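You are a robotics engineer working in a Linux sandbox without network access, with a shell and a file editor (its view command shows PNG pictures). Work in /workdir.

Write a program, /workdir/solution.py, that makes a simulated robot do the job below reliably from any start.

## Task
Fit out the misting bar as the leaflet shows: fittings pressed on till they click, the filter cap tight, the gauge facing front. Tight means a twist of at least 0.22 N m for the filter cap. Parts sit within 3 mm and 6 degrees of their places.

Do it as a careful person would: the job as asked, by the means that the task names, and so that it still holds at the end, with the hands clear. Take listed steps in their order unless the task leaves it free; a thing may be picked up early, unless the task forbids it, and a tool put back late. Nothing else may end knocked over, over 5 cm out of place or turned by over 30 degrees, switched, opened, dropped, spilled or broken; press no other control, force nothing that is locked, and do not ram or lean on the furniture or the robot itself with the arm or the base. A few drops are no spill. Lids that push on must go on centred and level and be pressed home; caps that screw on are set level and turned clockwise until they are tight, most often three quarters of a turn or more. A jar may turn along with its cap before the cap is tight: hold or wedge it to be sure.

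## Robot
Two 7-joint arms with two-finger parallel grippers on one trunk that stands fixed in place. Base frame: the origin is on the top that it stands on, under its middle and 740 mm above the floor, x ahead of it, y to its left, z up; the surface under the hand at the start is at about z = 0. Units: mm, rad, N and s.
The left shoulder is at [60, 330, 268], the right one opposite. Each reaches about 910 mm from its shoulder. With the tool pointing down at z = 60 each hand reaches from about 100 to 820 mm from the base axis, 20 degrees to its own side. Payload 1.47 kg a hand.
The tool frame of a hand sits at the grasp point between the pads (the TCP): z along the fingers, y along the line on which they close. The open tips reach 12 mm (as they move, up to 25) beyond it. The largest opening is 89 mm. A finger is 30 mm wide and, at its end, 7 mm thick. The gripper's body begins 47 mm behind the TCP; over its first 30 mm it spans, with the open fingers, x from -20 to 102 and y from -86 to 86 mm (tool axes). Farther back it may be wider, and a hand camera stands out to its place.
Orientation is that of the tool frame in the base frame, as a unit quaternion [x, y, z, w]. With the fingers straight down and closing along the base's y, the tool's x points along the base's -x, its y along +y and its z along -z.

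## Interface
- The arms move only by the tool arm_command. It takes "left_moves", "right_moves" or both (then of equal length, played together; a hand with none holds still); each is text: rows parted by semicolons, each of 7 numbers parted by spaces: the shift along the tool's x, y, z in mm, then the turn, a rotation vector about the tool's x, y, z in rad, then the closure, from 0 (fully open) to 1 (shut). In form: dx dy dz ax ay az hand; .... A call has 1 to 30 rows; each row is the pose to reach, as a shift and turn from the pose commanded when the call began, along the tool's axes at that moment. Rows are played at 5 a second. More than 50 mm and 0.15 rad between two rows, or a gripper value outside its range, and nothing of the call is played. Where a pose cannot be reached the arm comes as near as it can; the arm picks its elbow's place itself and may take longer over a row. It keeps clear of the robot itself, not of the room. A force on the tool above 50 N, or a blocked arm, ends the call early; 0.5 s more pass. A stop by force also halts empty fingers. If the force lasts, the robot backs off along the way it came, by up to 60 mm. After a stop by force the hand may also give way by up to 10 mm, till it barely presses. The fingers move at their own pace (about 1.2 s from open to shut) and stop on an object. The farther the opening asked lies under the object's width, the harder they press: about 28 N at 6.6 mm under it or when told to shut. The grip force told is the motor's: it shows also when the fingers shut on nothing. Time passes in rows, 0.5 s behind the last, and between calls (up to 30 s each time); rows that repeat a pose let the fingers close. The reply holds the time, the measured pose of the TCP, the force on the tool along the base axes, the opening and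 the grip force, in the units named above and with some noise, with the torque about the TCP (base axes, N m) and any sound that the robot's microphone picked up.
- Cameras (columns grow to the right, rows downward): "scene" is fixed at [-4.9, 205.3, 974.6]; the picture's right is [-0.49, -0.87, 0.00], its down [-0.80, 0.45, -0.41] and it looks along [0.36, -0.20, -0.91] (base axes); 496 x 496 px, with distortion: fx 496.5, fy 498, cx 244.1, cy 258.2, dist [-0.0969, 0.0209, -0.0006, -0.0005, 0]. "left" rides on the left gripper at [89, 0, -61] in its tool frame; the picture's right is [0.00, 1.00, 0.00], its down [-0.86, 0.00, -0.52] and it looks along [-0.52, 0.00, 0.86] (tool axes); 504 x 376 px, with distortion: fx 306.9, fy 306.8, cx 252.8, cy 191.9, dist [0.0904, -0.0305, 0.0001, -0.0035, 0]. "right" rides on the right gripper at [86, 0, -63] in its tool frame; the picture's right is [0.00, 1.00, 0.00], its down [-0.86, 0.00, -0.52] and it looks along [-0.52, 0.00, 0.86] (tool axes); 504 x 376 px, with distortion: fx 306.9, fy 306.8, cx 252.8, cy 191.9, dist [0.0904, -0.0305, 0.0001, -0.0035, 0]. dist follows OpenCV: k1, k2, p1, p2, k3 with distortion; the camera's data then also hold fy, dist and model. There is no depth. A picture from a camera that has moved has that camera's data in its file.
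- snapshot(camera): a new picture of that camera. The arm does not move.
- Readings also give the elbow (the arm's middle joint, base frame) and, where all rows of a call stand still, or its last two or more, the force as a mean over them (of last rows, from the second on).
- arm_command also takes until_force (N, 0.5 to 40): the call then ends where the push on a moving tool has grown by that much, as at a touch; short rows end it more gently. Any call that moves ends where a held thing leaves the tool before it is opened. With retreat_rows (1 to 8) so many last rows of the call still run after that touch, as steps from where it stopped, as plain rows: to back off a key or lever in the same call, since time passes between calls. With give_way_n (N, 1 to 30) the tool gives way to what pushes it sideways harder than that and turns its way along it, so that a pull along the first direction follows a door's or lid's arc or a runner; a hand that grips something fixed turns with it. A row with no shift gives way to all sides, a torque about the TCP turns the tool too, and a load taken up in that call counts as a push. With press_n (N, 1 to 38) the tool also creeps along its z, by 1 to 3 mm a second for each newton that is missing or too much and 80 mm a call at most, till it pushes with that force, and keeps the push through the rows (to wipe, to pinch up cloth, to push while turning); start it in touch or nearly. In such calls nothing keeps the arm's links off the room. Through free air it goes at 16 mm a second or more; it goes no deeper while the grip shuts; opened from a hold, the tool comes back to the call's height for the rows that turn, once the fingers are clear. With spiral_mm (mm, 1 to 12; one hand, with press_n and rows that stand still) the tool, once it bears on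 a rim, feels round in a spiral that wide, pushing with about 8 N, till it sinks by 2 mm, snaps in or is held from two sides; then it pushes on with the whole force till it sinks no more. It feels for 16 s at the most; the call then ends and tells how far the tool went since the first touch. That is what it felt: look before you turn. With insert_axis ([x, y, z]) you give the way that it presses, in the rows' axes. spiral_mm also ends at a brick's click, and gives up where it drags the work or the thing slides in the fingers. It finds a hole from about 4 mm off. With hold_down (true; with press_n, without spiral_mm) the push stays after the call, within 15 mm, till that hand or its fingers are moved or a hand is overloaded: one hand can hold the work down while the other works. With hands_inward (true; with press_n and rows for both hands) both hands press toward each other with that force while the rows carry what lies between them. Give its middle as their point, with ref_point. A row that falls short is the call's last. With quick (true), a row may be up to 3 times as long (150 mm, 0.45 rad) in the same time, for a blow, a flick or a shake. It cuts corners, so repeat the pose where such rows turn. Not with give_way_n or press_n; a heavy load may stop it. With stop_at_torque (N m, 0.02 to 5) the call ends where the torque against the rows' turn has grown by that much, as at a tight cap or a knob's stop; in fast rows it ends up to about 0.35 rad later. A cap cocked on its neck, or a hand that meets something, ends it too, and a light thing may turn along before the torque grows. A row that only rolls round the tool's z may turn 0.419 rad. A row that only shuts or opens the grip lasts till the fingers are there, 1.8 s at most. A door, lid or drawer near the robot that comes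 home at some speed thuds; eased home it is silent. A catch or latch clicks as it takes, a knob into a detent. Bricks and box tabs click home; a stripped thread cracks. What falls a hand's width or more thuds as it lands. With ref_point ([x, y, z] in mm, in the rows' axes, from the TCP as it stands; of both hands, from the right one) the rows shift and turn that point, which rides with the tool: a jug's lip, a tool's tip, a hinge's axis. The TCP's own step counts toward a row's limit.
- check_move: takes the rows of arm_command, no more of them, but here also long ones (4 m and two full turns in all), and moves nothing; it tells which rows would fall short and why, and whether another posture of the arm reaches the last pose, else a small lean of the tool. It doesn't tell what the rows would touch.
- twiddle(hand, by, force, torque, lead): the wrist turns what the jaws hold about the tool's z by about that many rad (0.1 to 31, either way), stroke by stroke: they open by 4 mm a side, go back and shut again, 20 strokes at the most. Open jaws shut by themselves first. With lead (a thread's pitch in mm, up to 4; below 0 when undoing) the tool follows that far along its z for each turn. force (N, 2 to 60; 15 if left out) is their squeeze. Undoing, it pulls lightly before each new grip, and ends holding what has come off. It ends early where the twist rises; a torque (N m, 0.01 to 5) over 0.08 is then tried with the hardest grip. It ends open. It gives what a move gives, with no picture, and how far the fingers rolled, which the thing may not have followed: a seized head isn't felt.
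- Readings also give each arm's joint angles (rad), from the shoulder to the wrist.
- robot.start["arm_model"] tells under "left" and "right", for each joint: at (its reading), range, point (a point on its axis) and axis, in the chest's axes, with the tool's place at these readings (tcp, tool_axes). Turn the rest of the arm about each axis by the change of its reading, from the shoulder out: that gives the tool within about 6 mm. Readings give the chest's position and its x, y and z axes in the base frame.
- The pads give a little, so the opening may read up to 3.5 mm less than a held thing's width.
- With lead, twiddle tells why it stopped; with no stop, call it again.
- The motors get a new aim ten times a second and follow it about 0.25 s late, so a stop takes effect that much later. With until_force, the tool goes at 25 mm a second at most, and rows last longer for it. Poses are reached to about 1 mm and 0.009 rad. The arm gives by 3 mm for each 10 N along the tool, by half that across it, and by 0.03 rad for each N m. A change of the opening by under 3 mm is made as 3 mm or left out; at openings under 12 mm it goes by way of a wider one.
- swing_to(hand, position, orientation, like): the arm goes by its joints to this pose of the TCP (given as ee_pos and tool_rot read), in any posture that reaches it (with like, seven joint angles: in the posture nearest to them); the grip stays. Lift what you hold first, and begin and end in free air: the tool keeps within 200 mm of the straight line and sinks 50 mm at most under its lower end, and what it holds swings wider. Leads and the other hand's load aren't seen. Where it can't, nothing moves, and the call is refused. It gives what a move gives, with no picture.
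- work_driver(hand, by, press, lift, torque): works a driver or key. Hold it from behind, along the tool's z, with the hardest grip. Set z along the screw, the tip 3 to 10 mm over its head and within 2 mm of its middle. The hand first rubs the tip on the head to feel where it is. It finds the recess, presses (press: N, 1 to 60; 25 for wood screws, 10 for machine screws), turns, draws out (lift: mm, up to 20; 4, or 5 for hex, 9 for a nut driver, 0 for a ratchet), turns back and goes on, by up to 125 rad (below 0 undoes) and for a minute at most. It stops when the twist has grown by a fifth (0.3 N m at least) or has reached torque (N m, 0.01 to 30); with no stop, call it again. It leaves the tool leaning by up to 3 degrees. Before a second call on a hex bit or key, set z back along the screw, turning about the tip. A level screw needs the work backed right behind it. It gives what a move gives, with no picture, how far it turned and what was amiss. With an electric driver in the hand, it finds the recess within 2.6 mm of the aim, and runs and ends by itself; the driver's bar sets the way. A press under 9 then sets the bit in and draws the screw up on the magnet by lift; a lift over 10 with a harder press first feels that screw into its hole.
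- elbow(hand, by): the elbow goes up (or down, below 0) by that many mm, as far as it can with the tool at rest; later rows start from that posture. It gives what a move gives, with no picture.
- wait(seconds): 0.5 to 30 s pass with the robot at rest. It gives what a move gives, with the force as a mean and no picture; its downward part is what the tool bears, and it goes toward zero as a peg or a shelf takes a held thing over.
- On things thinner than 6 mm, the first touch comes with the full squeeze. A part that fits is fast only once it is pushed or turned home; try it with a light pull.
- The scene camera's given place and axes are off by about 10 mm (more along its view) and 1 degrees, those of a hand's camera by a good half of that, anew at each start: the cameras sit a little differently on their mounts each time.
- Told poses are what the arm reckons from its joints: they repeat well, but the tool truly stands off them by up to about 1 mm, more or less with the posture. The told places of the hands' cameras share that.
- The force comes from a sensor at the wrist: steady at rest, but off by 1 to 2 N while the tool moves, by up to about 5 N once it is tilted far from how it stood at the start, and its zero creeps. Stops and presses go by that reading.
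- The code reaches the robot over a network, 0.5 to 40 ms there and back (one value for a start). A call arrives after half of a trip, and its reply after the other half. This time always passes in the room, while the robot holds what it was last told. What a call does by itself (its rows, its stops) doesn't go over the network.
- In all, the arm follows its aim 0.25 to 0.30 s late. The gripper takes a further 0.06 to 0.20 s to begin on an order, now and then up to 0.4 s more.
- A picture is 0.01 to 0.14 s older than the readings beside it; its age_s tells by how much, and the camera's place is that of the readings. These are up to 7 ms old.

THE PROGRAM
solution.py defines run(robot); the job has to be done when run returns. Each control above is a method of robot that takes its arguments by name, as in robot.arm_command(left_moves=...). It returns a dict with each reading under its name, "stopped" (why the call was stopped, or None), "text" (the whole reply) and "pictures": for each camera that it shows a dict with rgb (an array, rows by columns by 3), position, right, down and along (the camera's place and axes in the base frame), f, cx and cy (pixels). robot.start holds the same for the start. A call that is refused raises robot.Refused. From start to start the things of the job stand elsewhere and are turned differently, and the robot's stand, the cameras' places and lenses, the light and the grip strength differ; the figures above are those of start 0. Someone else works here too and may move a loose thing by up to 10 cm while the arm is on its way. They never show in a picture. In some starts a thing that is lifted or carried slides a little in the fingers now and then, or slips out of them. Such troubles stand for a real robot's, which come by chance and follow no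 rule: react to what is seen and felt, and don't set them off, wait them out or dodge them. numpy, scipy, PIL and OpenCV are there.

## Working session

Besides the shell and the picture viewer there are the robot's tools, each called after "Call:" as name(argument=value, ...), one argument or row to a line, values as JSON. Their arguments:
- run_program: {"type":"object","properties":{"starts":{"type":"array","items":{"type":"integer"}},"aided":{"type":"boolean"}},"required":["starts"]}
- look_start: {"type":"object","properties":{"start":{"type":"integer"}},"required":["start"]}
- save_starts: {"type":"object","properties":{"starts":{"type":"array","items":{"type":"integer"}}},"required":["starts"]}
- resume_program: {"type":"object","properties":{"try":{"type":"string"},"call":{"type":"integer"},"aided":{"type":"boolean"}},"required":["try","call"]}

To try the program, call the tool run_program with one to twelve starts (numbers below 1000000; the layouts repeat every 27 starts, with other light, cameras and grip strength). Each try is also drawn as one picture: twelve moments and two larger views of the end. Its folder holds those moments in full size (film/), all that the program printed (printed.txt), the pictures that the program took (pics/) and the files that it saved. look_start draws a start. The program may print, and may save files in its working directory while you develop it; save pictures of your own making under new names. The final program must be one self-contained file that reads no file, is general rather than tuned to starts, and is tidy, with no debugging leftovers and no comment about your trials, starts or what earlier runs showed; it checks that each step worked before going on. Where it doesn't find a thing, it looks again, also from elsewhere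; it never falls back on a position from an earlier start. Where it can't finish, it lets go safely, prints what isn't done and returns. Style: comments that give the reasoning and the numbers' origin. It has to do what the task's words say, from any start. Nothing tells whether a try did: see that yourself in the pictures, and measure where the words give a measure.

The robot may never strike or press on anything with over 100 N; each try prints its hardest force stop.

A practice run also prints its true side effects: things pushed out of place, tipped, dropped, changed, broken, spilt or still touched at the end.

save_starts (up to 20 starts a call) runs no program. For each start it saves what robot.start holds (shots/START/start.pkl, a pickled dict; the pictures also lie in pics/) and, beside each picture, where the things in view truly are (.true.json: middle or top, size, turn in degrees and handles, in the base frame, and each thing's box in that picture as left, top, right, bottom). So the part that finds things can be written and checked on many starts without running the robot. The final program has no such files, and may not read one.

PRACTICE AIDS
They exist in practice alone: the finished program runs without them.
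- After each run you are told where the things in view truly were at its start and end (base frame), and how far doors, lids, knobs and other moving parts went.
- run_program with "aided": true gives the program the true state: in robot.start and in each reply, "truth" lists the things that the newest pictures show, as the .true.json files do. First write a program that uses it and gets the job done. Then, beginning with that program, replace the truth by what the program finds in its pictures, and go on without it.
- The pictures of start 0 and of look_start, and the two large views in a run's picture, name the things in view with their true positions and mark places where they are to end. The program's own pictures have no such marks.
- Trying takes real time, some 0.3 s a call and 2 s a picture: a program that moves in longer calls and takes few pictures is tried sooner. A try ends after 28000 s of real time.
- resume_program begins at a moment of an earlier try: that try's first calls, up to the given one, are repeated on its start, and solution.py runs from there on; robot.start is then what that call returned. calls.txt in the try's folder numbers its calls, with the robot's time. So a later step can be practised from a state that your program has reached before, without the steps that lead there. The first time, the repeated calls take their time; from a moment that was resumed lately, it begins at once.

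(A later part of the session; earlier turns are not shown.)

View /workdir/view/a.png

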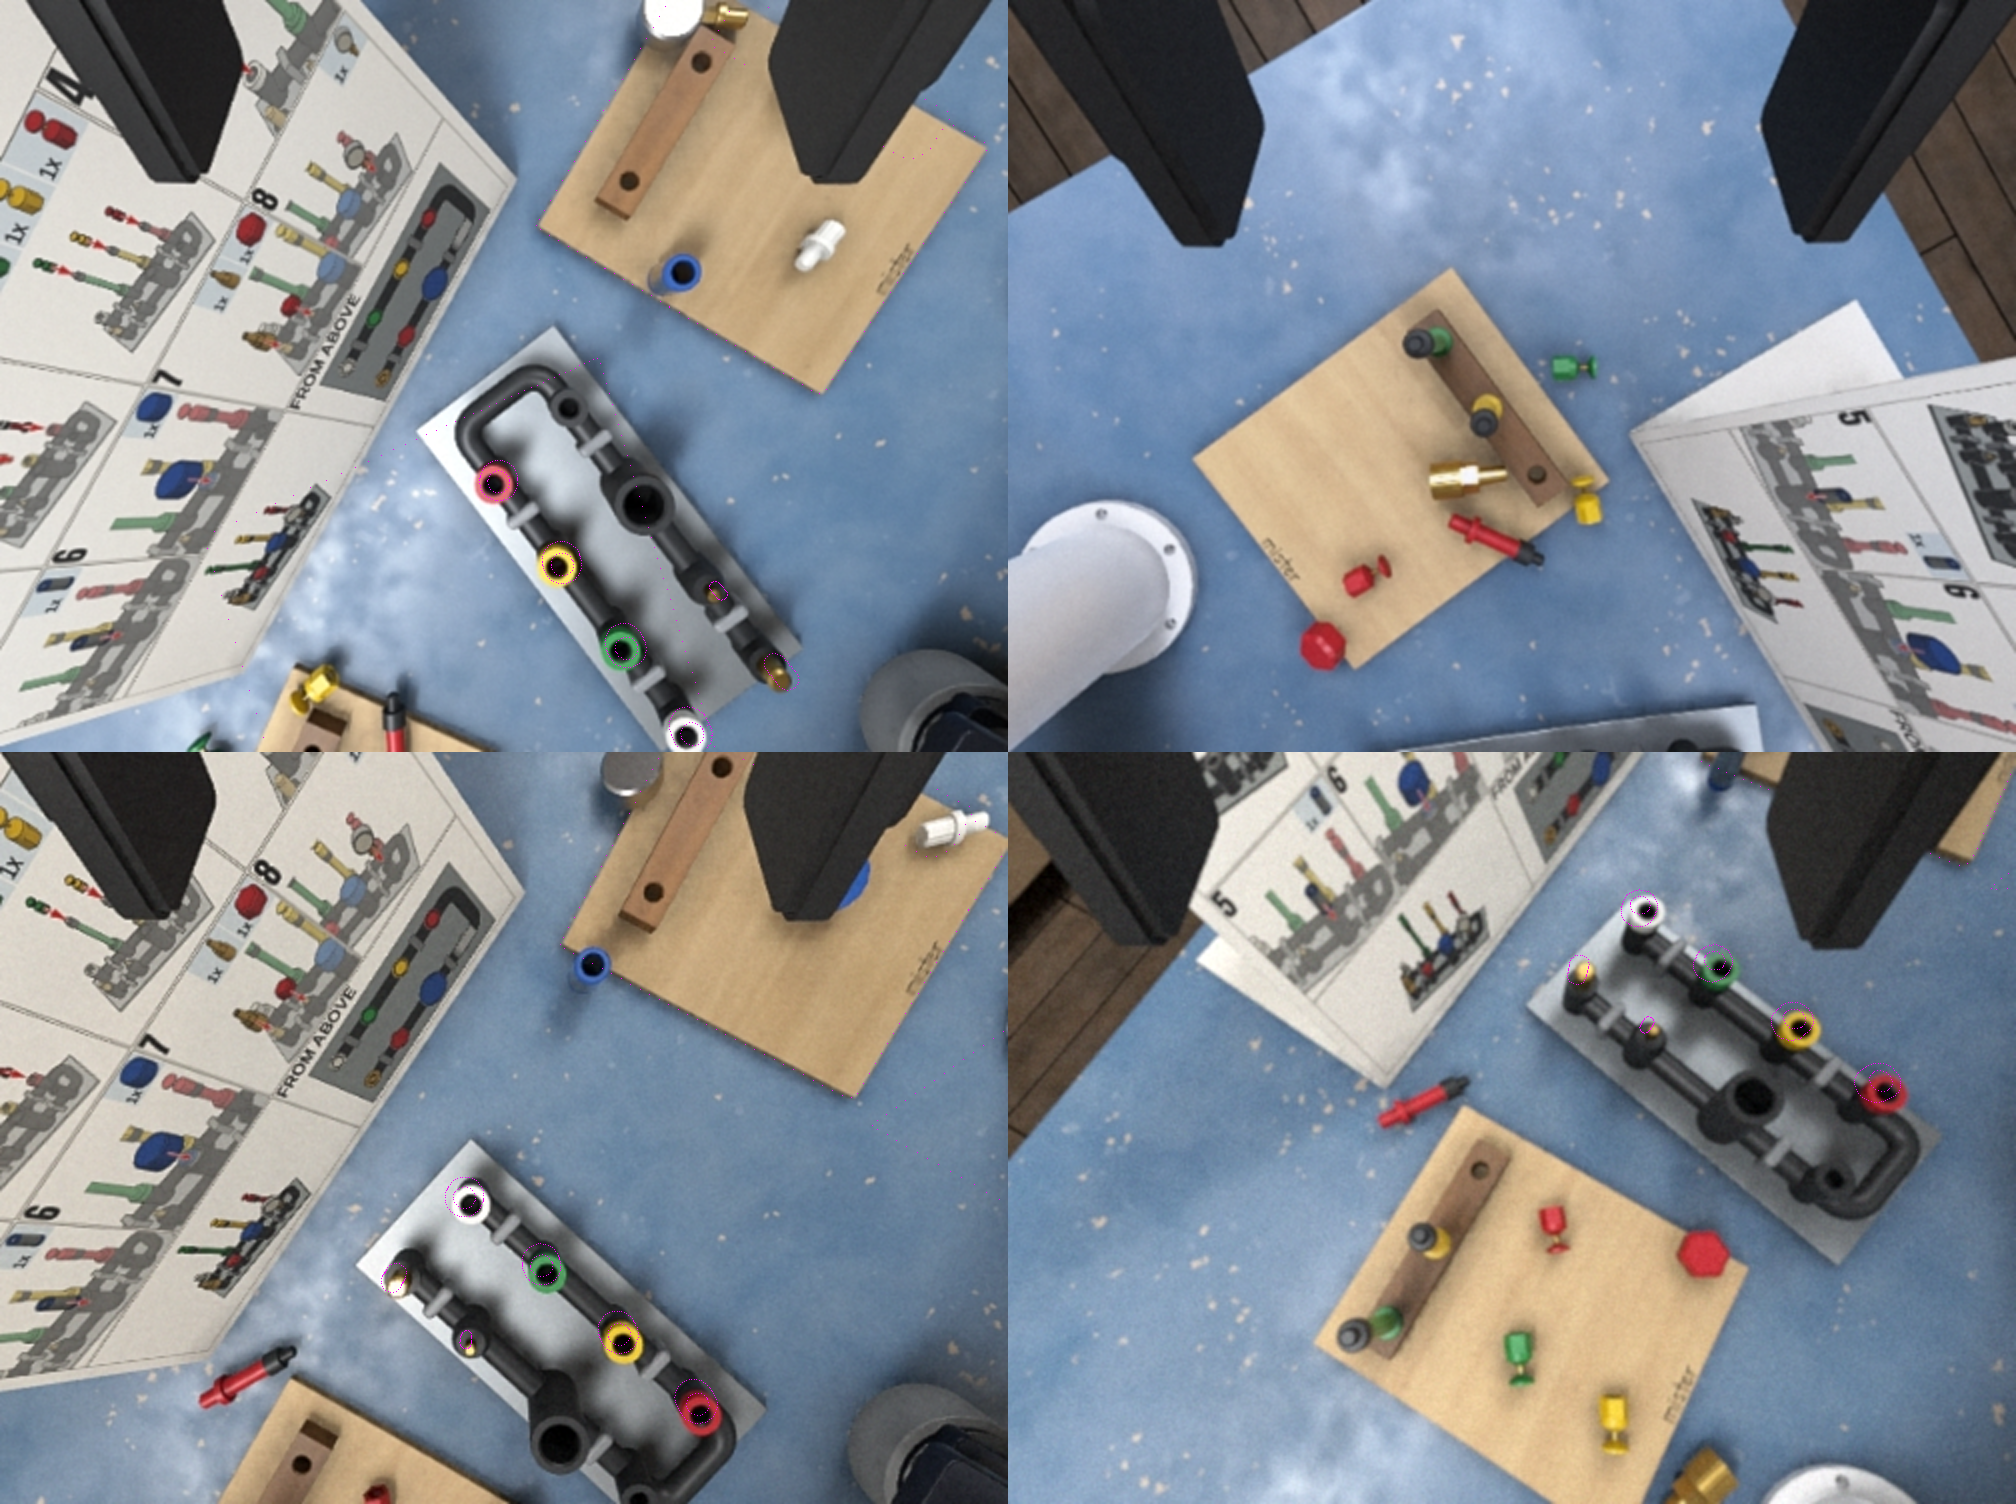

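```bash
cd /workdir; wc -l src/*.py tools/*.py exp/*.py
```

```text
  106 src/a_geometry.py
  222 src/b_kit.py
  338 src/c_vision.py
  169 src/d_space.py
  159 src/e_hand.py
   49 tools/ba.py
    3 tools/data.py
   37 tools/dev.py
   34 tools/m1.py
   23 tools/ortho.py
   15 tools/sheet.py
   11 tools/showlog.py
   19 tools/truth.py
   38 exp/base0.py
   40 exp/base1.py
   57 exp/collect.py
   19 exp/e1.py
   39 exp/e2.py
   27 exp/e3.py
   37 exp/e4.py
   29 exp/e5.py
   33 exp/e6.py
   65 exp/e7.py
   68 exp/e8.py
   52 exp/e9.py
   60 exp/kin0.py
 1749 total
```

```bash
cd /workdir; cat src/a_geometry.py src/b_kit.py
```

```text
import cv2
import numpy as np
from scipy.spatial.transform import Rotation

# --------------------------------------------------------------------------------------
# Geometry. A pose is a 4 x 4 matrix; every helper also takes stacks of them.
# --------------------------------------------------------------------------------------

X, Y, UP = np.eye(3)
DEG = np.pi / 180


class Setback(Exception):
    """A step did not go as planned; the caller looks again and tries anew."""


def length(v):
    return np.linalg.norm(v, axis=-1)


def unit(v):
    return np.asarray(v, float) / np.maximum(length(v), 1e-9)[..., None]


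def dot(a, b):
    return (a * b).sum(-1)


def angle(a, b):
    return np.arccos(np.clip(dot(unit(a), unit(b)), -1, 1))


def pose(place=(0, 0, 0), axes=np.eye(3)):
    place, axes = np.asarray(place, float), np.asarray(axes, float)
    result = np.zeros(np.broadcast_shapes(place.shape[:-1], axes.shape[:-2]) + (4, 4))
    result[..., :3, :3], result[..., :3, 3], result[..., 3, 3] = axes, place, 1
    return result


def turn(axis, by):
    """The pose that turns about a unit axis through the origin (Rodrigues' formula)."""
    cross = np.cross(np.eye(3), axis)
    by = np.asarray(by, float)[..., None, None]
    return pose(axes=np.eye(3) + np.sin(by) * cross + (1 - np.cos(by)) * cross @ cross)


def twist(step):
    """The pose of a shift (first three numbers) and a rotation vector (last three)."""
    step = np.asarray(step, float)
    return pose(step[..., :3], Rotation.from_rotvec(step[..., 3:]).as_matrix())


def step_of(frame):
    """The inverse of twist()."""
    return np.concatenate([frame[..., :3, 3], Rotation.from_matrix(frame[..., :3, :3]).as_rotvec()], -1)


def inverse(frame):
    axes = np.swapaxes(frame[..., :3, :3], -1, -2)
    return pose(-(axes @ frame[..., :3, 3:])[..., 0], axes)


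def carry(frame, points):
    """Points given in a frame, as seen from outside it."""
    points = np.asarray(points, float)
    if points.ndim == 1:
        return frame[..., :3, :3] @ points + frame[..., :3, 3]
    return points @ np.swapaxes(frame[..., :3, :3], -1, -2) + frame[..., None, :3, 3]


def raised(frame, height):
    return pose(np.multiply.outer(height, UP)) @ frame


def heading(direction):
    return np.arctan2(direction[..., 1], direction[..., 0])


def grid(*ranges):
    """Every combination of the values, one column for each range."""
    return [g.ravel() for g in np.meshgrid(*[np.asarray(r) for r in ranges], indexing="ij")]


def circle(count):
    return np.arange(count) * 2 * np.pi / count


def box_distance(points, low, high):
    """Distance from points to a box along the axes; below zero inside it."""
    out = np.maximum(low - points, points - high)
    return length(np.maximum(out, 0)) + np.minimum(out.max(-1), 0)


def box_corners(low, high):
    return np.column_stack(grid(*zip(low, high))).astype(float)


FINGERS_DOWN = pose(axes=np.diag([-1, 1, -1]))


def leaning_tools(yaws, leans, toward):
    """Tool orientations: fingers down, turned by a yaw, then leant toward a heading."""
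    yaw, lean, way = grid(yaws, leans, toward)
    keep = (lean > 0) | (way == way[0])
    yaw, lean, way = yaw[keep], lean[keep], way[keep]
    return turn(UP, way) @ turn(Y, lean) @ turn(UP, yaw - way) @ FINGERS_DOWN


# --------------------------------------------------------------------------------------
# The things of the job, built from convex pieces. Sizes are the kit's, in mm, measured in
# calibrated pictures. A part's z runs from its foot (the end that goes on) to its top.
# --------------------------------------------------------------------------------------

COLOURS = ["red", "yellow", "green", "blue", "white", "brass", "metal", "black", "wood", "rack", "table", "none"]
RANDOM = np.random.default_rng(0)
SIDES = 24  # a round piece's facets: they stray from the circle by under 1 % of its radius


class Piece:
    """A convex solid between two polygons, with points along its edges."""

    def __init__(self, colour, lower, upper, spacing):
        self.colour, count = colour, len(lower)
        self.corners = np.vstack([lower, upper])
        self.middle = self.corners.mean(0)
        after = np.roll(np.arange(count), -1)
        end = np.cross(lower[1] - lower[0], lower[2] - lower[1])
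        normals = unit(np.vstack([np.cross(lower[after] - lower, upper - lower), end, end]))
        anchors = np.vstack([lower, lower[0], upper[0]])
        normals *= np.sign(dot(normals, anchors - self.middle))[:, None]
        self.planes = np.column_stack([normals, -dot(normals, anchors)])
        self.volume = cv2.contourArea(np.float32((lower - lower[0]) @ np.linalg.svd(end[None])[2][1:].T)) * length(upper.mean(0) - lower.mean(0))
        side = np.arange(count)
        start, stop = np.vstack([lower, upper, lower]), np.vstack([lower[after], upper[after], upper])
        faces = np.column_stack([np.tile(side, 3), np.r_[[count] * count, [count + 1] * count, (side - 1) % count]])
        shares = np.maximum(1, np.round(length(stop - start) / spacing)).astype(int)
        edge = np.repeat(np.arange(len(shares)), shares)
        along = np.concatenate([(np.arange(n) + 0.5) / n for n in shares])
        self.points = start[edge] + (stop - start)[edge] * along[:, None]
        self.tangents, self.normals = unit(stop - start)[edge], normals[faces[edge]]


def drum(colour, z0, z1, r0, r1=None, frame=pose(), sides=SIDES):
    ring = np.column_stack([np.sin(circle(sides)), np.cos(circle(sides)), np.zeros(sides)])
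    ends = [carry(frame, ring * r + UP * z) for z, r in ((z0, r0), (z1, r1 or r0))]
    return Piece(colour, *ends, spacing=2.0)


def block(colour, low, high, frame=pose()):
    corners = carry(frame, box_corners(low, high))
    return Piece(colour, corners[[0, 4, 6, 2]], corners[[1, 5, 7, 3]], spacing=8.0)


class Shape:
    """Pieces for the cameras; balls (x, y, z, radius) and slabs for keeping clear."""

    def __init__(self, pieces, balls=(), slabs=()):
        self.pieces, self.slabs = list(pieces), list(slabs)
        self.balls = np.reshape(balls, (-1, 4))
        self.colours = np.array([p.colour for p in pieces])
        self.owner = np.concatenate([[k] * len(p.points) for k, p in enumerate(pieces)])
        self.points, self.tangents, self.normals = (
            np.concatenate([getattr(p, name) for p in pieces]) for name in ("points", "tangents", "normals"))
        self.planes = np.array([np.resize(p.planes, (SIDES + 2, 4)) for p in pieces])
        self.middles = np.array([p.middle for p in pieces])
        self.radii = np.array([length(p.corners - p.middle).max() for p in pieces])
        self.corners = np.vstack([p.corners for p in pieces])
        self.middle = (self.corners.min(0) + self.corners.max(0)) / 2

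    def depth(self, points):
        """For each point and piece, how far inside the piece it lies (below zero: outside)."""
        return -(self.planes[..., :3] @ points.T + self.planes[..., 3:]).max(1).T

    def spots(self, count):
        """Random points inside the coloured pieces, and as many in a shell round them."""
        coloured = [p for p in self.pieces if p.colour != "none" and p.volume > 30]
        shares = np.sqrt([p.volume for p in coloured])
        inside, shell = [], []
        for piece, share in zip(coloured, np.ceil(count * shares / shares.sum()).astype(int)):
            ends = RANDOM.choice(piece.points, (2, 8 * share))
            points = ends[0] + (ends[1] - ends[0]) * RANDOM.uniform(0.1, 0.3, (8 * share, 1))
            inside += [(*p, COLOURS.index(piece.colour)) for p in points[:share]]
            out = unit(ends[0] - piece.middle)
            points = ends[0] + out * max(6, 0.1 * length(piece.corners - piece.middle).max())
            shell += [(*p, COLOURS.index(piece.colour)) for p in points[self.depth(points).max(1) < -3][:share]]
        return np.array(inside), np.array(shell)


def rod(start, stop, radius):
    """Balls in a row, close enough to stand for a rod."""
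    count = 2 + int(length(np.subtract(stop, start)) / max(0.8 * radius, 4))
    return [(*p, radius) for p in np.linspace(start, stop, count)]


def hoop(frame, radius, thickness):
    """Balls round the rim of a disc and one in its middle."""
    ring = np.column_stack([np.sin(circle(12)), np.cos(circle(12)), np.zeros(12)]) * (radius - thickness)
    return [(*p, thickness) for p in carry(frame, np.vstack([ring, [0, 0, 0]]))]


def slab(colour, low, high, frame=pose()):
    """A block that is kept clear of as a whole and, with balls of no size, by its edges."""
    piece = block(colour, low, high, frame)
    upper = piece.points[carry(inverse(frame), piece.points)[:, 2] > high[2] - 0.01]
    return piece, [(*p, 0) for p in upper], (frame, np.array(low, float), np.array(high, float))


def turned(profile):
    """A lathe-turned part from its sections (colour, from z, to z, radius[, upper radius])."""
    balls = []
    for _, z0, z1, *radii in profile:
        r = max(radii)
        if r > 11:
            balls += [b for z in np.linspace(z0 + 4, z1 - 4, 1 + int((z1 - z0) / 10)) for b in hoop(pose(UP * z), r + 0.5, 5)]
        else:
            inset = min(0.5 * r, (z1 - z0) / 2)
            balls += rod(UP * (z0 + inset), UP * (z1 - inset), r + 0.3)
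    return Shape([drum(*section) for section in profile], balls)


def riser_profile(colour, tall):
    return [(colour, 0, 16, 5.7), (colour, 16, 20, 10.3), (colour, 20, tall - 24, 6.4),
            ("black", tall - 24, tall - 11, 8.3), ("black", tall - 11, tall, 4.3)]


def nozzle_profile(colour):
    # The hexagon at the foot counts as round, midway between its flats and its corners.
    return [(colour, 0, 11.5, 8.9), (colour, 11.5, 17, 8.5), (colour, 17, 20.5, 8.5, 3), ("none", 20.5, 26, 1.3),
            (colour, 26, 30, 2, 8.5), (colour, 30, 32, 8.5)]


STOPPER = [("white", 0, 16, 5.7), ("white", 16, 21, 10.3), ("white", 21, 37, 7.5)]
SCREEN = [("blue", 0, 6, 12), ("metal", 6, 44, 11.5), ("blue", 44, 50, 12)]
CAP = [("blue", 0, 26, 24.5)]
COUPLING = [("brass", 0, 22, 13.2), ("brass", 22, 34, 9.9), ("brass", 34, 54, 6.5, 5.5)]
GAUGE_STEM = [("brass", 0, 16, 5.7), ("brass", 16, 20, 8.5), ("brass", 20, 30, 6)]
DIAL = pose(UP * 51) @ turn(X, 90 * DEG)  # its z looks out of the face, along the gauge's -y


def gauge_shape():
    stem = turned(GAUGE_STEM)
    dial = [drum("metal", -10, 10, 21, frame=DIAL), drum("white", 10, 10.2, 19.5, frame=DIAL)]
    balls = [b for z in (-5.5, 5.5) for b in hoop(DIAL @ pose(UP * z), 21.5, 5.5)]
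    return Shape(stem.pieces + dial, [*stem.balls, *balls])


def tap_shape():
    # Six lobes, two of them along y, as in the leaflet's view from above.
    return Shape([drum("red", 0, 16, 17, sides=6)], hoop(pose(UP * 8), 17.5, 8.5))


# The stand's frame: the middle of its plate, x toward the bend, the front toward -y.
ROW = 36.0
RING_TOP = 52.7
RINGS = {"white": -120.0, "green": -50.0, "yellow": 20.0, "red": 90.0}
INLET, TAP_STEM, HOUSING, GAUGE_SOCKET = -120.0, -55.0, 25.0, 100.0


def stand_shape():
    plate, balls, plate_slab = slab("none", (-150, -65, 0), (150, 65, 4))
    posts = [(x, ROW, section) for colour, x in RINGS.items() for section in (
        ("none", 12, RING_TOP - 8, 12), (colour, RING_TOP - 8, RING_TOP, 13), ("black", RING_TOP, RING_TOP + 0.1, 7.5))]
    posts += [(INLET, -ROW, ("none", 12, 45, 12)), (INLET, -ROW, ("brass", 45, 63, 7)),
              (TAP_STEM, -ROW, ("none", 12, 47, 14)), (TAP_STEM, -ROW, ("brass", 47, 58.5, 3.8)),
              (HOUSING, -ROW, ("none", 12, 74, 18.5)), (GAUGE_SOCKET, -ROW, ("none", 12, RING_TOP, 13))]
    pieces = [plate]
    for x, y, section in posts:
        pieces.append(drum(*section, frame=pose((x, y, 0))))
        if section[2] - section[1] > 1:
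            balls += [(x + u, y + v, z, r) for u, v, z, r in turned([section]).balls]
    for start, stop in (((-120, ROW), (135, ROW)), ((-120, -ROW), (135, -ROW)), ((135, -ROW), (135, ROW))):
        run = np.subtract(stop, start)
        pieces.append(drum("none", 0, length(run), 10, frame=pose((*start, 22)) @ turn(UP, heading(run)) @ turn(Y, 90 * DEG)))
        balls += rod((*start, 22), (*stop, 22), 14)  # the pipe with its clips
    return Shape(pieces, balls, [plate_slab])


BOARD_TOP, RACK_TOP = 9.0, 27.0


def board_shape():
    """A board with the rack along its +x side."""
    parts = [slab("wood", (-100, -120, 0), (100, 120, BOARD_TOP)), slab("rack", (66, -80, BOARD_TOP), (94, 80, RACK_TOP))]
    return Shape([p[0] for p in parts], parts[0][1] + parts[1][1], [p[2] for p in parts])


def leaflet_shape():
    """The sheet on its prop: the origin in the middle of its lower edge, leaning toward +x."""
    sheet = turn(Y, -57 * DEG)
    piece, balls, sheet_slab = slab("metal", (0, -210, -3), (316, 210, 0), sheet)
    return Shape([piece], balls, [sheet_slab, (pose(), np.array([90., -210, 0]), np.array([193., 210, 130]))])


class Thing:
    """A shape and where it stands, once that is known. A search for it starts from patches
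    of its `colour`, about `width` wide, at the `heights` given."""

    flat = True

    def __init__(self, name, shape, colour, width, heights):
        self.name, self.shape, self.pose = name, shape, None
        self.colour, self.width, self.heights = colour, width, heights
        self.inside, self.shell = shape.spots(60)

    @property
    def middle(self):
        return carry(self.pose, self.shape.middle)


class Part(Thing):
    """A loose part. It may lie, lean or stand."""

    flat = False

    def __init__(self, name, shape, colour, width, heights=(9, 18, 33)):
        super().__init__(name, shape, colour, width, heights)


def make_things():
    stand = Thing("stand", stand_shape(), "green", 22, [50])
    boards = [Thing("board", board_shape(), "wood", 150, [9]) for _ in range(2)]
    leaflet = Thing("leaflet", leaflet_shape(), "metal", 120, [50])
    parts = [Part(f"{c} riser", turned(riser_profile(c, tall)), c, 16, (9, 18, 55)) for c, tall in (("green", 126), ("yellow", 101), ("red", 76))]
    parts += [Part("cap", turned(CAP), "blue", 45), Part("tap", tap_shape(), "red", 30), Part("coupling", turned(COUPLING), "brass", 24),
              Part("gauge", gauge_shape(), "metal", 36, (12, 22, 60)), Part("screen", turned(SCREEN), "blue", 16, (12, 21, 50))]
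    parts += [Part(f"{c} nozzle", turned(nozzle_profile(c)), c, 18) for c in ("green", "yellow", "red")]
    parts += [Part("stopper", turned(STOPPER), "white", 18)]
    return stand, boards, leaflet, parts
```

```bash
cd /workdir; cat src/c_vision.py
```

```text
# --------------------------------------------------------------------------------------
# Seeing. Pictures become maps of how well each pixel fits each colour of the kit; a thing
# is located by laying its outline on the edges of these maps in several pictures at once.
# --------------------------------------------------------------------------------------


def ramp(value, zero, one):
    return np.clip((value - zero) / (one - zero), 0, 1)


def colour_maps(rgb):
    """Membership from 0 to 1 in each colour. Log ratios to green don't change with shade."""
    level = np.log(cv2.GaussianBlur(rgb.astype(np.float32), (0, 0), 0.6) + 8)
    u, v = level[..., 0] - level[..., 1], level[..., 2] - level[..., 1]
    light = level.max(-1)
    light = light - np.median(light)
    grey = ramp(np.hypot(u, v), 0.28, 0.14)
    gold = ramp(v, -0.5, -0.8) * ramp(u, -0.25, -0.05) * ramp(u, 0.8, 0.55)
    maps = {
        "red": ramp(u + 0.5 * v, 0.4, 0.75),
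        "yellow": gold,
        "brass": gold,
        "green": ramp(-u - v, 0.3, 0.7) * ramp(u, -0.1, -0.35),
        "blue": ramp(v - 0.3 * u, 0.45, 0.7),
        "white": grey * ramp(light, -0.5, -0.1),
        "metal": grey,
        "black": ramp(light, -0.5, -0.9) * ramp(np.hypot(u, v), 0.6, 0.35),
        "wood": ramp(v, -0.12, -0.25) * ramp(v, -0.75, -0.55) * ramp(u, 0.4, 0.28),
        "rack": ramp(u, 0.26, 0.36) * ramp(u, 0.8, 0.6) * ramp(v, -0.1, -0.2),
        "table": ramp(v - u, 0.1, 0.3) * ramp(v - 0.3 * u, 0.7, 0.45),
        "none": np.zeros_like(u),
    }
    return np.uint8(np.stack([maps[c] for c in COLOURS]) * 255)


def sample(image, pixels):
    """Bilinear look-up at pixels (rows, columns, 2); zero outside the picture."""
    return cv2.remap(image, pixels.astype(np.float32), None, cv2.INTER_LINEAR).astype(np.float32)


class View:
    """A picture of a hand's camera."""

    def __init__(self, picture, hand):
        self.hand, self.tool, self.gap, self.told = hand, hand.pose, hand.gap, told_camera(picture)
        self.rgb = np.ascontiguousarray(picture["rgb"])
        self.maps = colour_maps(self.rgb)
        self.focal = np.array([picture["f"], picture.get("fy", picture["f"])])
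        self.centre = np.array([picture["cx"], picture["cy"]])
        self.lens = np.asarray(picture.get("dist", np.zeros(5)), float)
        self.mask_fingers()

    @property
    def camera(self):
        return self.told @ self.hand.correction

    @property
    def eye(self):
        return self.camera[:3, 3]

    def project(self, points):
        local = carry(inverse(self.camera), points)
        # Points far outside the field of view are held at its rim, where the lens model still holds.
        flat = np.clip(local[..., :2] / np.maximum(local[..., 2:], 1e-3), -1.3, 1.3)
        x, y = flat[..., 0], flat[..., 1]
        k1, k2, p1, p2, k3 = self.lens
        square = x * x + y * y
        radial = 1 + square * (k1 + square * (k2 + square * k3))
        bent = np.stack([x * radial + 2 * p1 * x * y + p2 * (square + 2 * x * x),
                         y * radial + 2 * p2 * x * y + p1 * (square + 2 * y * y)], -1)
        return bent * self.focal + self.centre

    def cover(self, image, corners, value):
        """Paints the outline of a convex solid."""
        if carry(inverse(self.camera), corners)[:, 2].min() > 5:
            cv2.fillConvexPoly(image, cv2.convexHull(np.int32(np.round(self.project(corners)))), value)

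    def mask_fingers(self):
        """`open` marks the pixels that the fingers don't hide; more is left out while the
        camera's place on the hand is still uncertain."""
        self.open = np.zeros(self.rgb.shape[:2], np.uint8)
        self.open[2:-2, 2:-2] = 255
        slack = 0.0 if self.hand.calibrated else 9.0
        for low, high in finger_boxes(self.gap)[[0, 1, 2, 4, 5, 6]]:
            self.cover(self.open, carry(self.tool, box_corners(low - slack, high + slack)), 0)

    def colour_at(self, colours, pixels):
        """Membership of each pixel (nearest look-up) in its colour, and whether it is in view."""
        rows, columns = self.open.shape
        u = np.clip(pixels[..., 0] + 0.5, 0, columns - 1).astype(int)
        v = np.clip(pixels[..., 1] + 0.5, 0, rows - 1).astype(int)
        return self.maps[colours, v, u] / 255, self.open[v, u] > 0


def struck(shape, eye, points, reach, colours=None):
    """Whether the line from the eye through each point, `reach` times as long, meets a piece
    (of the point's colour, if colours are given). All in the shape's frame."""
    rays = (points - eye) * reach
    towards = shape.middles - eye
    along = np.clip(rays @ towards.T / dot(rays, rays)[:, None], 0, 1)
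    near = dot(towards, towards) - 2 * along * (rays @ towards.T) + along ** 2 * dot(rays, rays)[:, None] < shape.radii ** 2
    ray, piece = np.nonzero(near if colours is None else near & (colours[:, None] == shape.colours))
    height = (shape.planes[..., :3] @ eye + shape.planes[..., 3])[piece]
    rate = (shape.planes[piece, :, :3] @ rays[ray, :, None])[..., 0]
    share = -height / np.where(np.abs(rate) < 1e-9, 1e-9, rate)
    enter = np.where(rate < -1e-9, share, 0).max(1, initial=0)
    leave = np.where(rate >= -1e-9, share, 1).min(1, initial=1)
    result = np.zeros(len(points), bool)
    result[ray[enter < leave]] = True
    return result


class Outline:
    """The points of a shape's outline that a view shows, with the way out of it at each."""

    def __init__(self, view, shape, frame, others=()):
        self.view = view
        eye = carry(inverse(frame), view.eye)
        sight = shape.points - eye
        facing = dot(shape.normals, sight[:, None])
        colours = shape.colours[shape.owner]
        rim = np.flatnonzero((facing[:, 0] * facing[:, 1] < 0) & (colours != "none"))
        points, colours = shape.points[rim], colours[rim]
        out = unit(np.cross(shape.tangents[rim], sight[rim]))
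        out *= np.sign(dot(out, shape.normals[rim].sum(1)))[:, None]
        # A point counts if nothing hides it, and if no piece of its own colour lies beside it.
        lifted = points + 0.1 * out - 0.4 * unit(sight[rim])
        beside = points + out * length(sight[rim])[:, None] * 1.5 / view.focal[0]
        shown = ~struck(shape, eye, lifted, 1) & ~struck(shape, eye, beside, 2, colours)
        self.whole = shown.sum()
        for other in others:
            into = inverse(other.pose)
            shown &= ~struck(other.shape, carry(into, view.eye), carry(into @ frame, lifted), 0.99)
        shown &= view.colour_at(0, view.project(carry(frame, points)))[1]
        self.points, self.out = points[shown], out[shown]
        self.colours = np.array([COLOURS.index(c) for c in colours[shown]], int)
        self.pieces = shape.owner[rim][shown]

    def match(self, frame, reach):
        """Searches `reach` pixels in and out for the edge at which each point's colour ends.
        Returns the points, their pixels per mm of motion, the edges' offsets and their clarity."""
        view = self.view
        points, out = carry(frame, self.points), self.out @ frame[:3, :3].T
        pixels = view.project(points)
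        way = view.project(points + 0.1 * out) - pixels
        offsets = np.arange(-reach - 2, reach + 2.1, 0.5)
        line = pixels[:, None] + unit(way)[:, None] * offsets[:, None]
        member = np.zeros(line.shape[:2], np.float32)
        for colour in np.unique(self.colours):
            member[self.colours == colour] = sample(view.maps[colour], line[self.colours == colour]) / 255
        rgb, in_view = sample(view.rgb, line), sample(view.open, line) > 250
        # The colour must end within 2 px of the edge; the picture's own slope then places it finely.
        ending = np.maximum(member[:, :-8] - member[:, 8:], 0) * (in_view[:, :-8] & in_view[:, 8:])
        slope = length(rgb[:, 6:-2] - rgb[:, 2:-6])
        offsets = offsets[4:-4]
        merit = ending * np.sqrt(slope) * np.exp(-0.5 * (offsets / reach) ** 2)
        best, row = merit.argmax(1), np.arange(len(points))
        near = np.abs(offsets - offsets[best, None]) <= 1.5
        peak = np.maximum(slope - 0.7 * (slope * near).max(1, keepdims=True), 0) * near + 1e-6 * near
        clarity = ending[row, best] * ramp(slope[row, best], 4, 14)
        return points, out * 10 * length(way)[:, None], peak @ offsets / peak.sum(1), clarity


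FREE = np.array([8, 8, 8, 0.4, 0.4, 0.4])  # how far a first guess may be off: mm and rad, along the base axes
FLAT = np.array([15, 15, 1e-3, 1e-6, 1e-6, 0.1])  # the same for a thing that stands flat on the table


def outlines(views, shape, frame, others=()):
    found = [Outline(view, shape, frame, others) for view in views]
    return [o for o in found if len(o.points) >= 6]


def edge_equations(outline, frame, reach, pivot):
    """The weighted rows that tie a small motion about the pivot to the edges found."""
    points, rate, offset, clarity = outline.match(frame, reach)
    weight = np.sqrt(clarity / (1 + (offset / (0.35 * reach)) ** 2))
    # The errors of one picture go together, so its points count as 30 at the most.
    weight *= np.sqrt(min(1, 30 / len(points))) / 0.4
    return np.hstack([rate, np.cross(points - pivot, rate)]) * weight[:, None], offset * weight


def about(pivot, step):
    return pose(pivot) @ twist(step) @ pose(np.negative(pivot))


def fit(views, shape, frame, spread=FREE, others=(), reaches=(6, 4, 3, 2), axes=np.eye(3)):
    """Moves a shape till its outline lies on the edges (Gauss-Newton). `spread` tells how
    far, along and about `axes`, it is likely to be from the pose given."""
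    basis = np.kron(np.eye(2), axes) * spread
    moved = np.zeros(6)
    for reach in reaches:
        seen = outlines(views, shape, frame, others)
        for _ in range(2 if seen else 0):
            pivot = carry(frame, shape.middle)
            rows, offsets = (np.concatenate(part) for part in zip(*(edge_equations(o, frame, reach, pivot) for o in seen)))
            rows = rows @ basis
            step = np.linalg.solve(rows.T @ rows + np.eye(6), rows.T @ offsets - moved)
            moved += step
            frame = about(pivot, basis @ step) @ frame
    return frame


def agreement(views, shape, frame, others=()):
    """The share of a shape's visible outline that lies on an edge of the right colour."""
    shares, weights = [], []
    for outline in outlines(views, shape, frame, others):
        _, _, offset, clarity = outline.match(frame, 3)
        shares.append(np.mean(np.sqrt(clarity) * np.exp(-0.5 * (offset / 1.2) ** 2)))
        weights.append(len(offset) / outline.whole)
    # Half a picture of no agreement is counted in, so that a glimpse proves little.
    return np.dot(shares, weights) / (sum(weights) + 0.25)


def calibrate(hand, views, things, reaches=(14, 10, 7, 5, 3, 2, 2)):
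    """Finds the camera's true place on its hand together with the poses of flat-standing
    things: only the right place makes pictures from different sides agree."""
    size = 6 * len(things)
    spread = np.r_[np.tile(FLAT, len(things)), 8, 8, 8, 0.012, 0.012, 0.012]  # the task's own figures
    moved = np.r_[np.zeros(size), step_of(hand.correction)] / spread
    for reach in reaches:
        seen = [(k, o) for k, t in enumerate(things) for o in outlines(views, t.shape, t.pose)]
        for _ in range(3):
            normal, right = np.eye(size + 6), -moved
            for k, outline in seen:
                thing, view = things[k], outline.view
                rows, offsets = edge_equations(outline, thing.pose, reach, thing.middle)
                full = np.zeros((len(rows), size + 6))
                full[:, 6 * k:6 * k + 6] = rows
                if view.hand is hand:
                    about_eye = np.hstack([rows[:, :3], rows[:, 3:] + np.cross(thing.middle - view.eye, rows[:, :3])])
                    full[:, size:] = -about_eye @ np.kron(np.eye(2), view.camera[:3, :3])
                full *= spread
                normal, right = normal + full.T @ full, right + full.T @ offsets
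            step = np.linalg.solve(normal, right)
            moved, step = moved + step, (step * spread).reshape(-1, 6)
            for thing, own in zip(things, step):
                thing.pose = about(thing.middle, own) @ thing.pose
            hand.correction = hand.correction @ twist(step[-1])


def patches(views, thing, space, low, high, count):
    """The most telling places where the pictures agree on a patch of a thing's colour."""
    cell = thing.width / 5
    xs, ys = np.arange(low[0], high[0], cell), np.arange(low[1], high[1], cell)
    places, merits = [], []
    for height in thing.heights:
        points = np.stack(np.meshgrid(xs, ys, [height], indexing="ij"), -1)[:, :, 0]
        total, seen = 0, 0.5
        for view in views:
            member, shown = view.colour_at(COLOURS.index(thing.colour), view.project(points))
            total, seen = total + member * shown, seen + shown
        share = total / seen
        # A patch of the right width stands out from its surroundings; a wide area does not.
        merit = cv2.GaussianBlur(share, (0, 0), 1.5) - 0.8 * cv2.GaussianBlur(share, (0, 0), 6)
        peaks = (merit == cv2.dilate(merit, np.ones((5, 5)))) & (merit > 0.07)
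        places.append(points[peaks])
        merits.append(merit[peaks])
    places, merits = np.vstack(places), np.concatenate(merits)
    chosen = []
    for place in places[np.argsort(-merits)]:
        taken = space.round_balls(np.r_[place, 0][None, None])[0] < -1
        if not taken and all(length((place - other)[:2]) > thing.width for other in chosen):
            chosen.append(place)
            if len(chosen) == count:
                break
    return chosen


def colour_score(views, thing, frames):
    """How well each pose puts the thing's inside on its colours and its shell off them."""
    means = []
    for spots in (thing.inside, thing.shell):
        points, total, seen = carry(frames, spots[:, :3]), 0, 0.3
        for view in views:
            member, shown = view.colour_at(spots[:, 3].astype(int), view.project(points))
            total, seen = total + member * shown, seen + shown
        means.append((total / seen).mean(-1))
    return means[0] - 0.5 * means[1]


def rough_pose(views, thing, place, space):
    """Tries random poses at a patch, then breeds from the best with ever smaller changes."""
    count = 400
    frames = turn(UP, RANDOM.uniform(0, 2 * np.pi, count))
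    if not thing.flat:
        tilts = RANDOM.choice([0, 90, 90, 90, 90, 180], count) + RANDOM.normal(0, 14, count)
        rolls = RANDOM.integers(0, 4, count) * 90
        frames = frames @ turn(Y, tilts * DEG) @ turn(UP, rolls * DEG)
    anchors = RANDOM.choice(thing.inside[thing.inside[:, 3] == COLOURS.index(thing.colour), :3], count)
    frames[:, :3, 3] = (place - (frames[:, :3, :3] @ anchors[..., None])[..., 0]) * [1, 1, not thing.flat]
    size = length(thing.shape.corners - thing.shape.middle).max()
    stir = thing.width * 0.22 * np.r_[1, 1, 1, np.ones(3) / size * 1.5]
    if thing.flat:
        stir[2:5] = 0
    for scale in (1, 1, 0.7, 0.5, 0.35, 0.25, 0.15, 0):
        scores = colour_score(views, thing, frames)
        if not thing.flat:
            # A part rests on something: it neither floats nor sinks into the table or a board.
            lowest = space.from_flats(carry(frames, thing.shape.corners[::5])).min(-1)
            scores -= 0.01 * np.maximum(lowest - 4, 0) + 0.01 * np.maximum(-lowest - 3, 0) * (frames[:, 2, 2] < 0.98)
        best = frames[np.argsort(-scores)[:20]]
        parents = best[(RANDOM.random(180) ** 2 * 20).astype(int)]
        pivots = carry(parents, thing.shape.middle)
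        frames = np.concatenate([best, about(pivots, RANDOM.normal(size=(180, 6)) * stir * scale) @ parents])
    return best[0], scores.max()


def facing_views(views, place, count):
    """The pictures that show a place largest."""
    showing = [v for v in views if v.colour_at(0, v.project(place[None]))[1][0]]
    return sorted(showing, key=lambda v: length(v.eye - place))[:count]


def settle(views, thing, frame, others):
    """Refines a rough pose; a part is also tried the other way round. Returns the best."""
    if thing.flat:
        tries = [fit(views, thing.shape, f, FLAT, others, (12, 8, 5, 3))
                 for f in (frame, frame @ turn(UP, np.pi))[:1 + (thing.name == "board")]]
    else:
        middle = thing.shape.middle
        tries = [fit(views, thing.shape, f, FREE, others) for f in (frame, frame @ about(middle, [0, 0, 0, np.pi, 0, 0]))]
    scores = [agreement(views, thing.shape, f, others) for f in tries]
    return tries[np.argmax(scores)], max(scores)


def search(views, thing, others, low=(80, -650), high=(640, 780)):
    """The best pose for a thing within an area, and how well the pictures agree with it."""
    others = [t for t in others if t.pose is not None and t is not thing]
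    space = Space(others, balls=())
    rough = []
    for place in patches(views, thing, space, low, high, 5):
        near = facing_views(views, place, 6)
        rough.append((*rough_pose(near, thing, place, space), near))
    rough.sort(key=lambda r: -r[1])
    found = [settle(near, thing, frame, others) for frame, score, near in rough[:3] if score > 0.5 * rough[0][1]]
    return max(found, key=lambda f: f[1], default=(None, 0))
```

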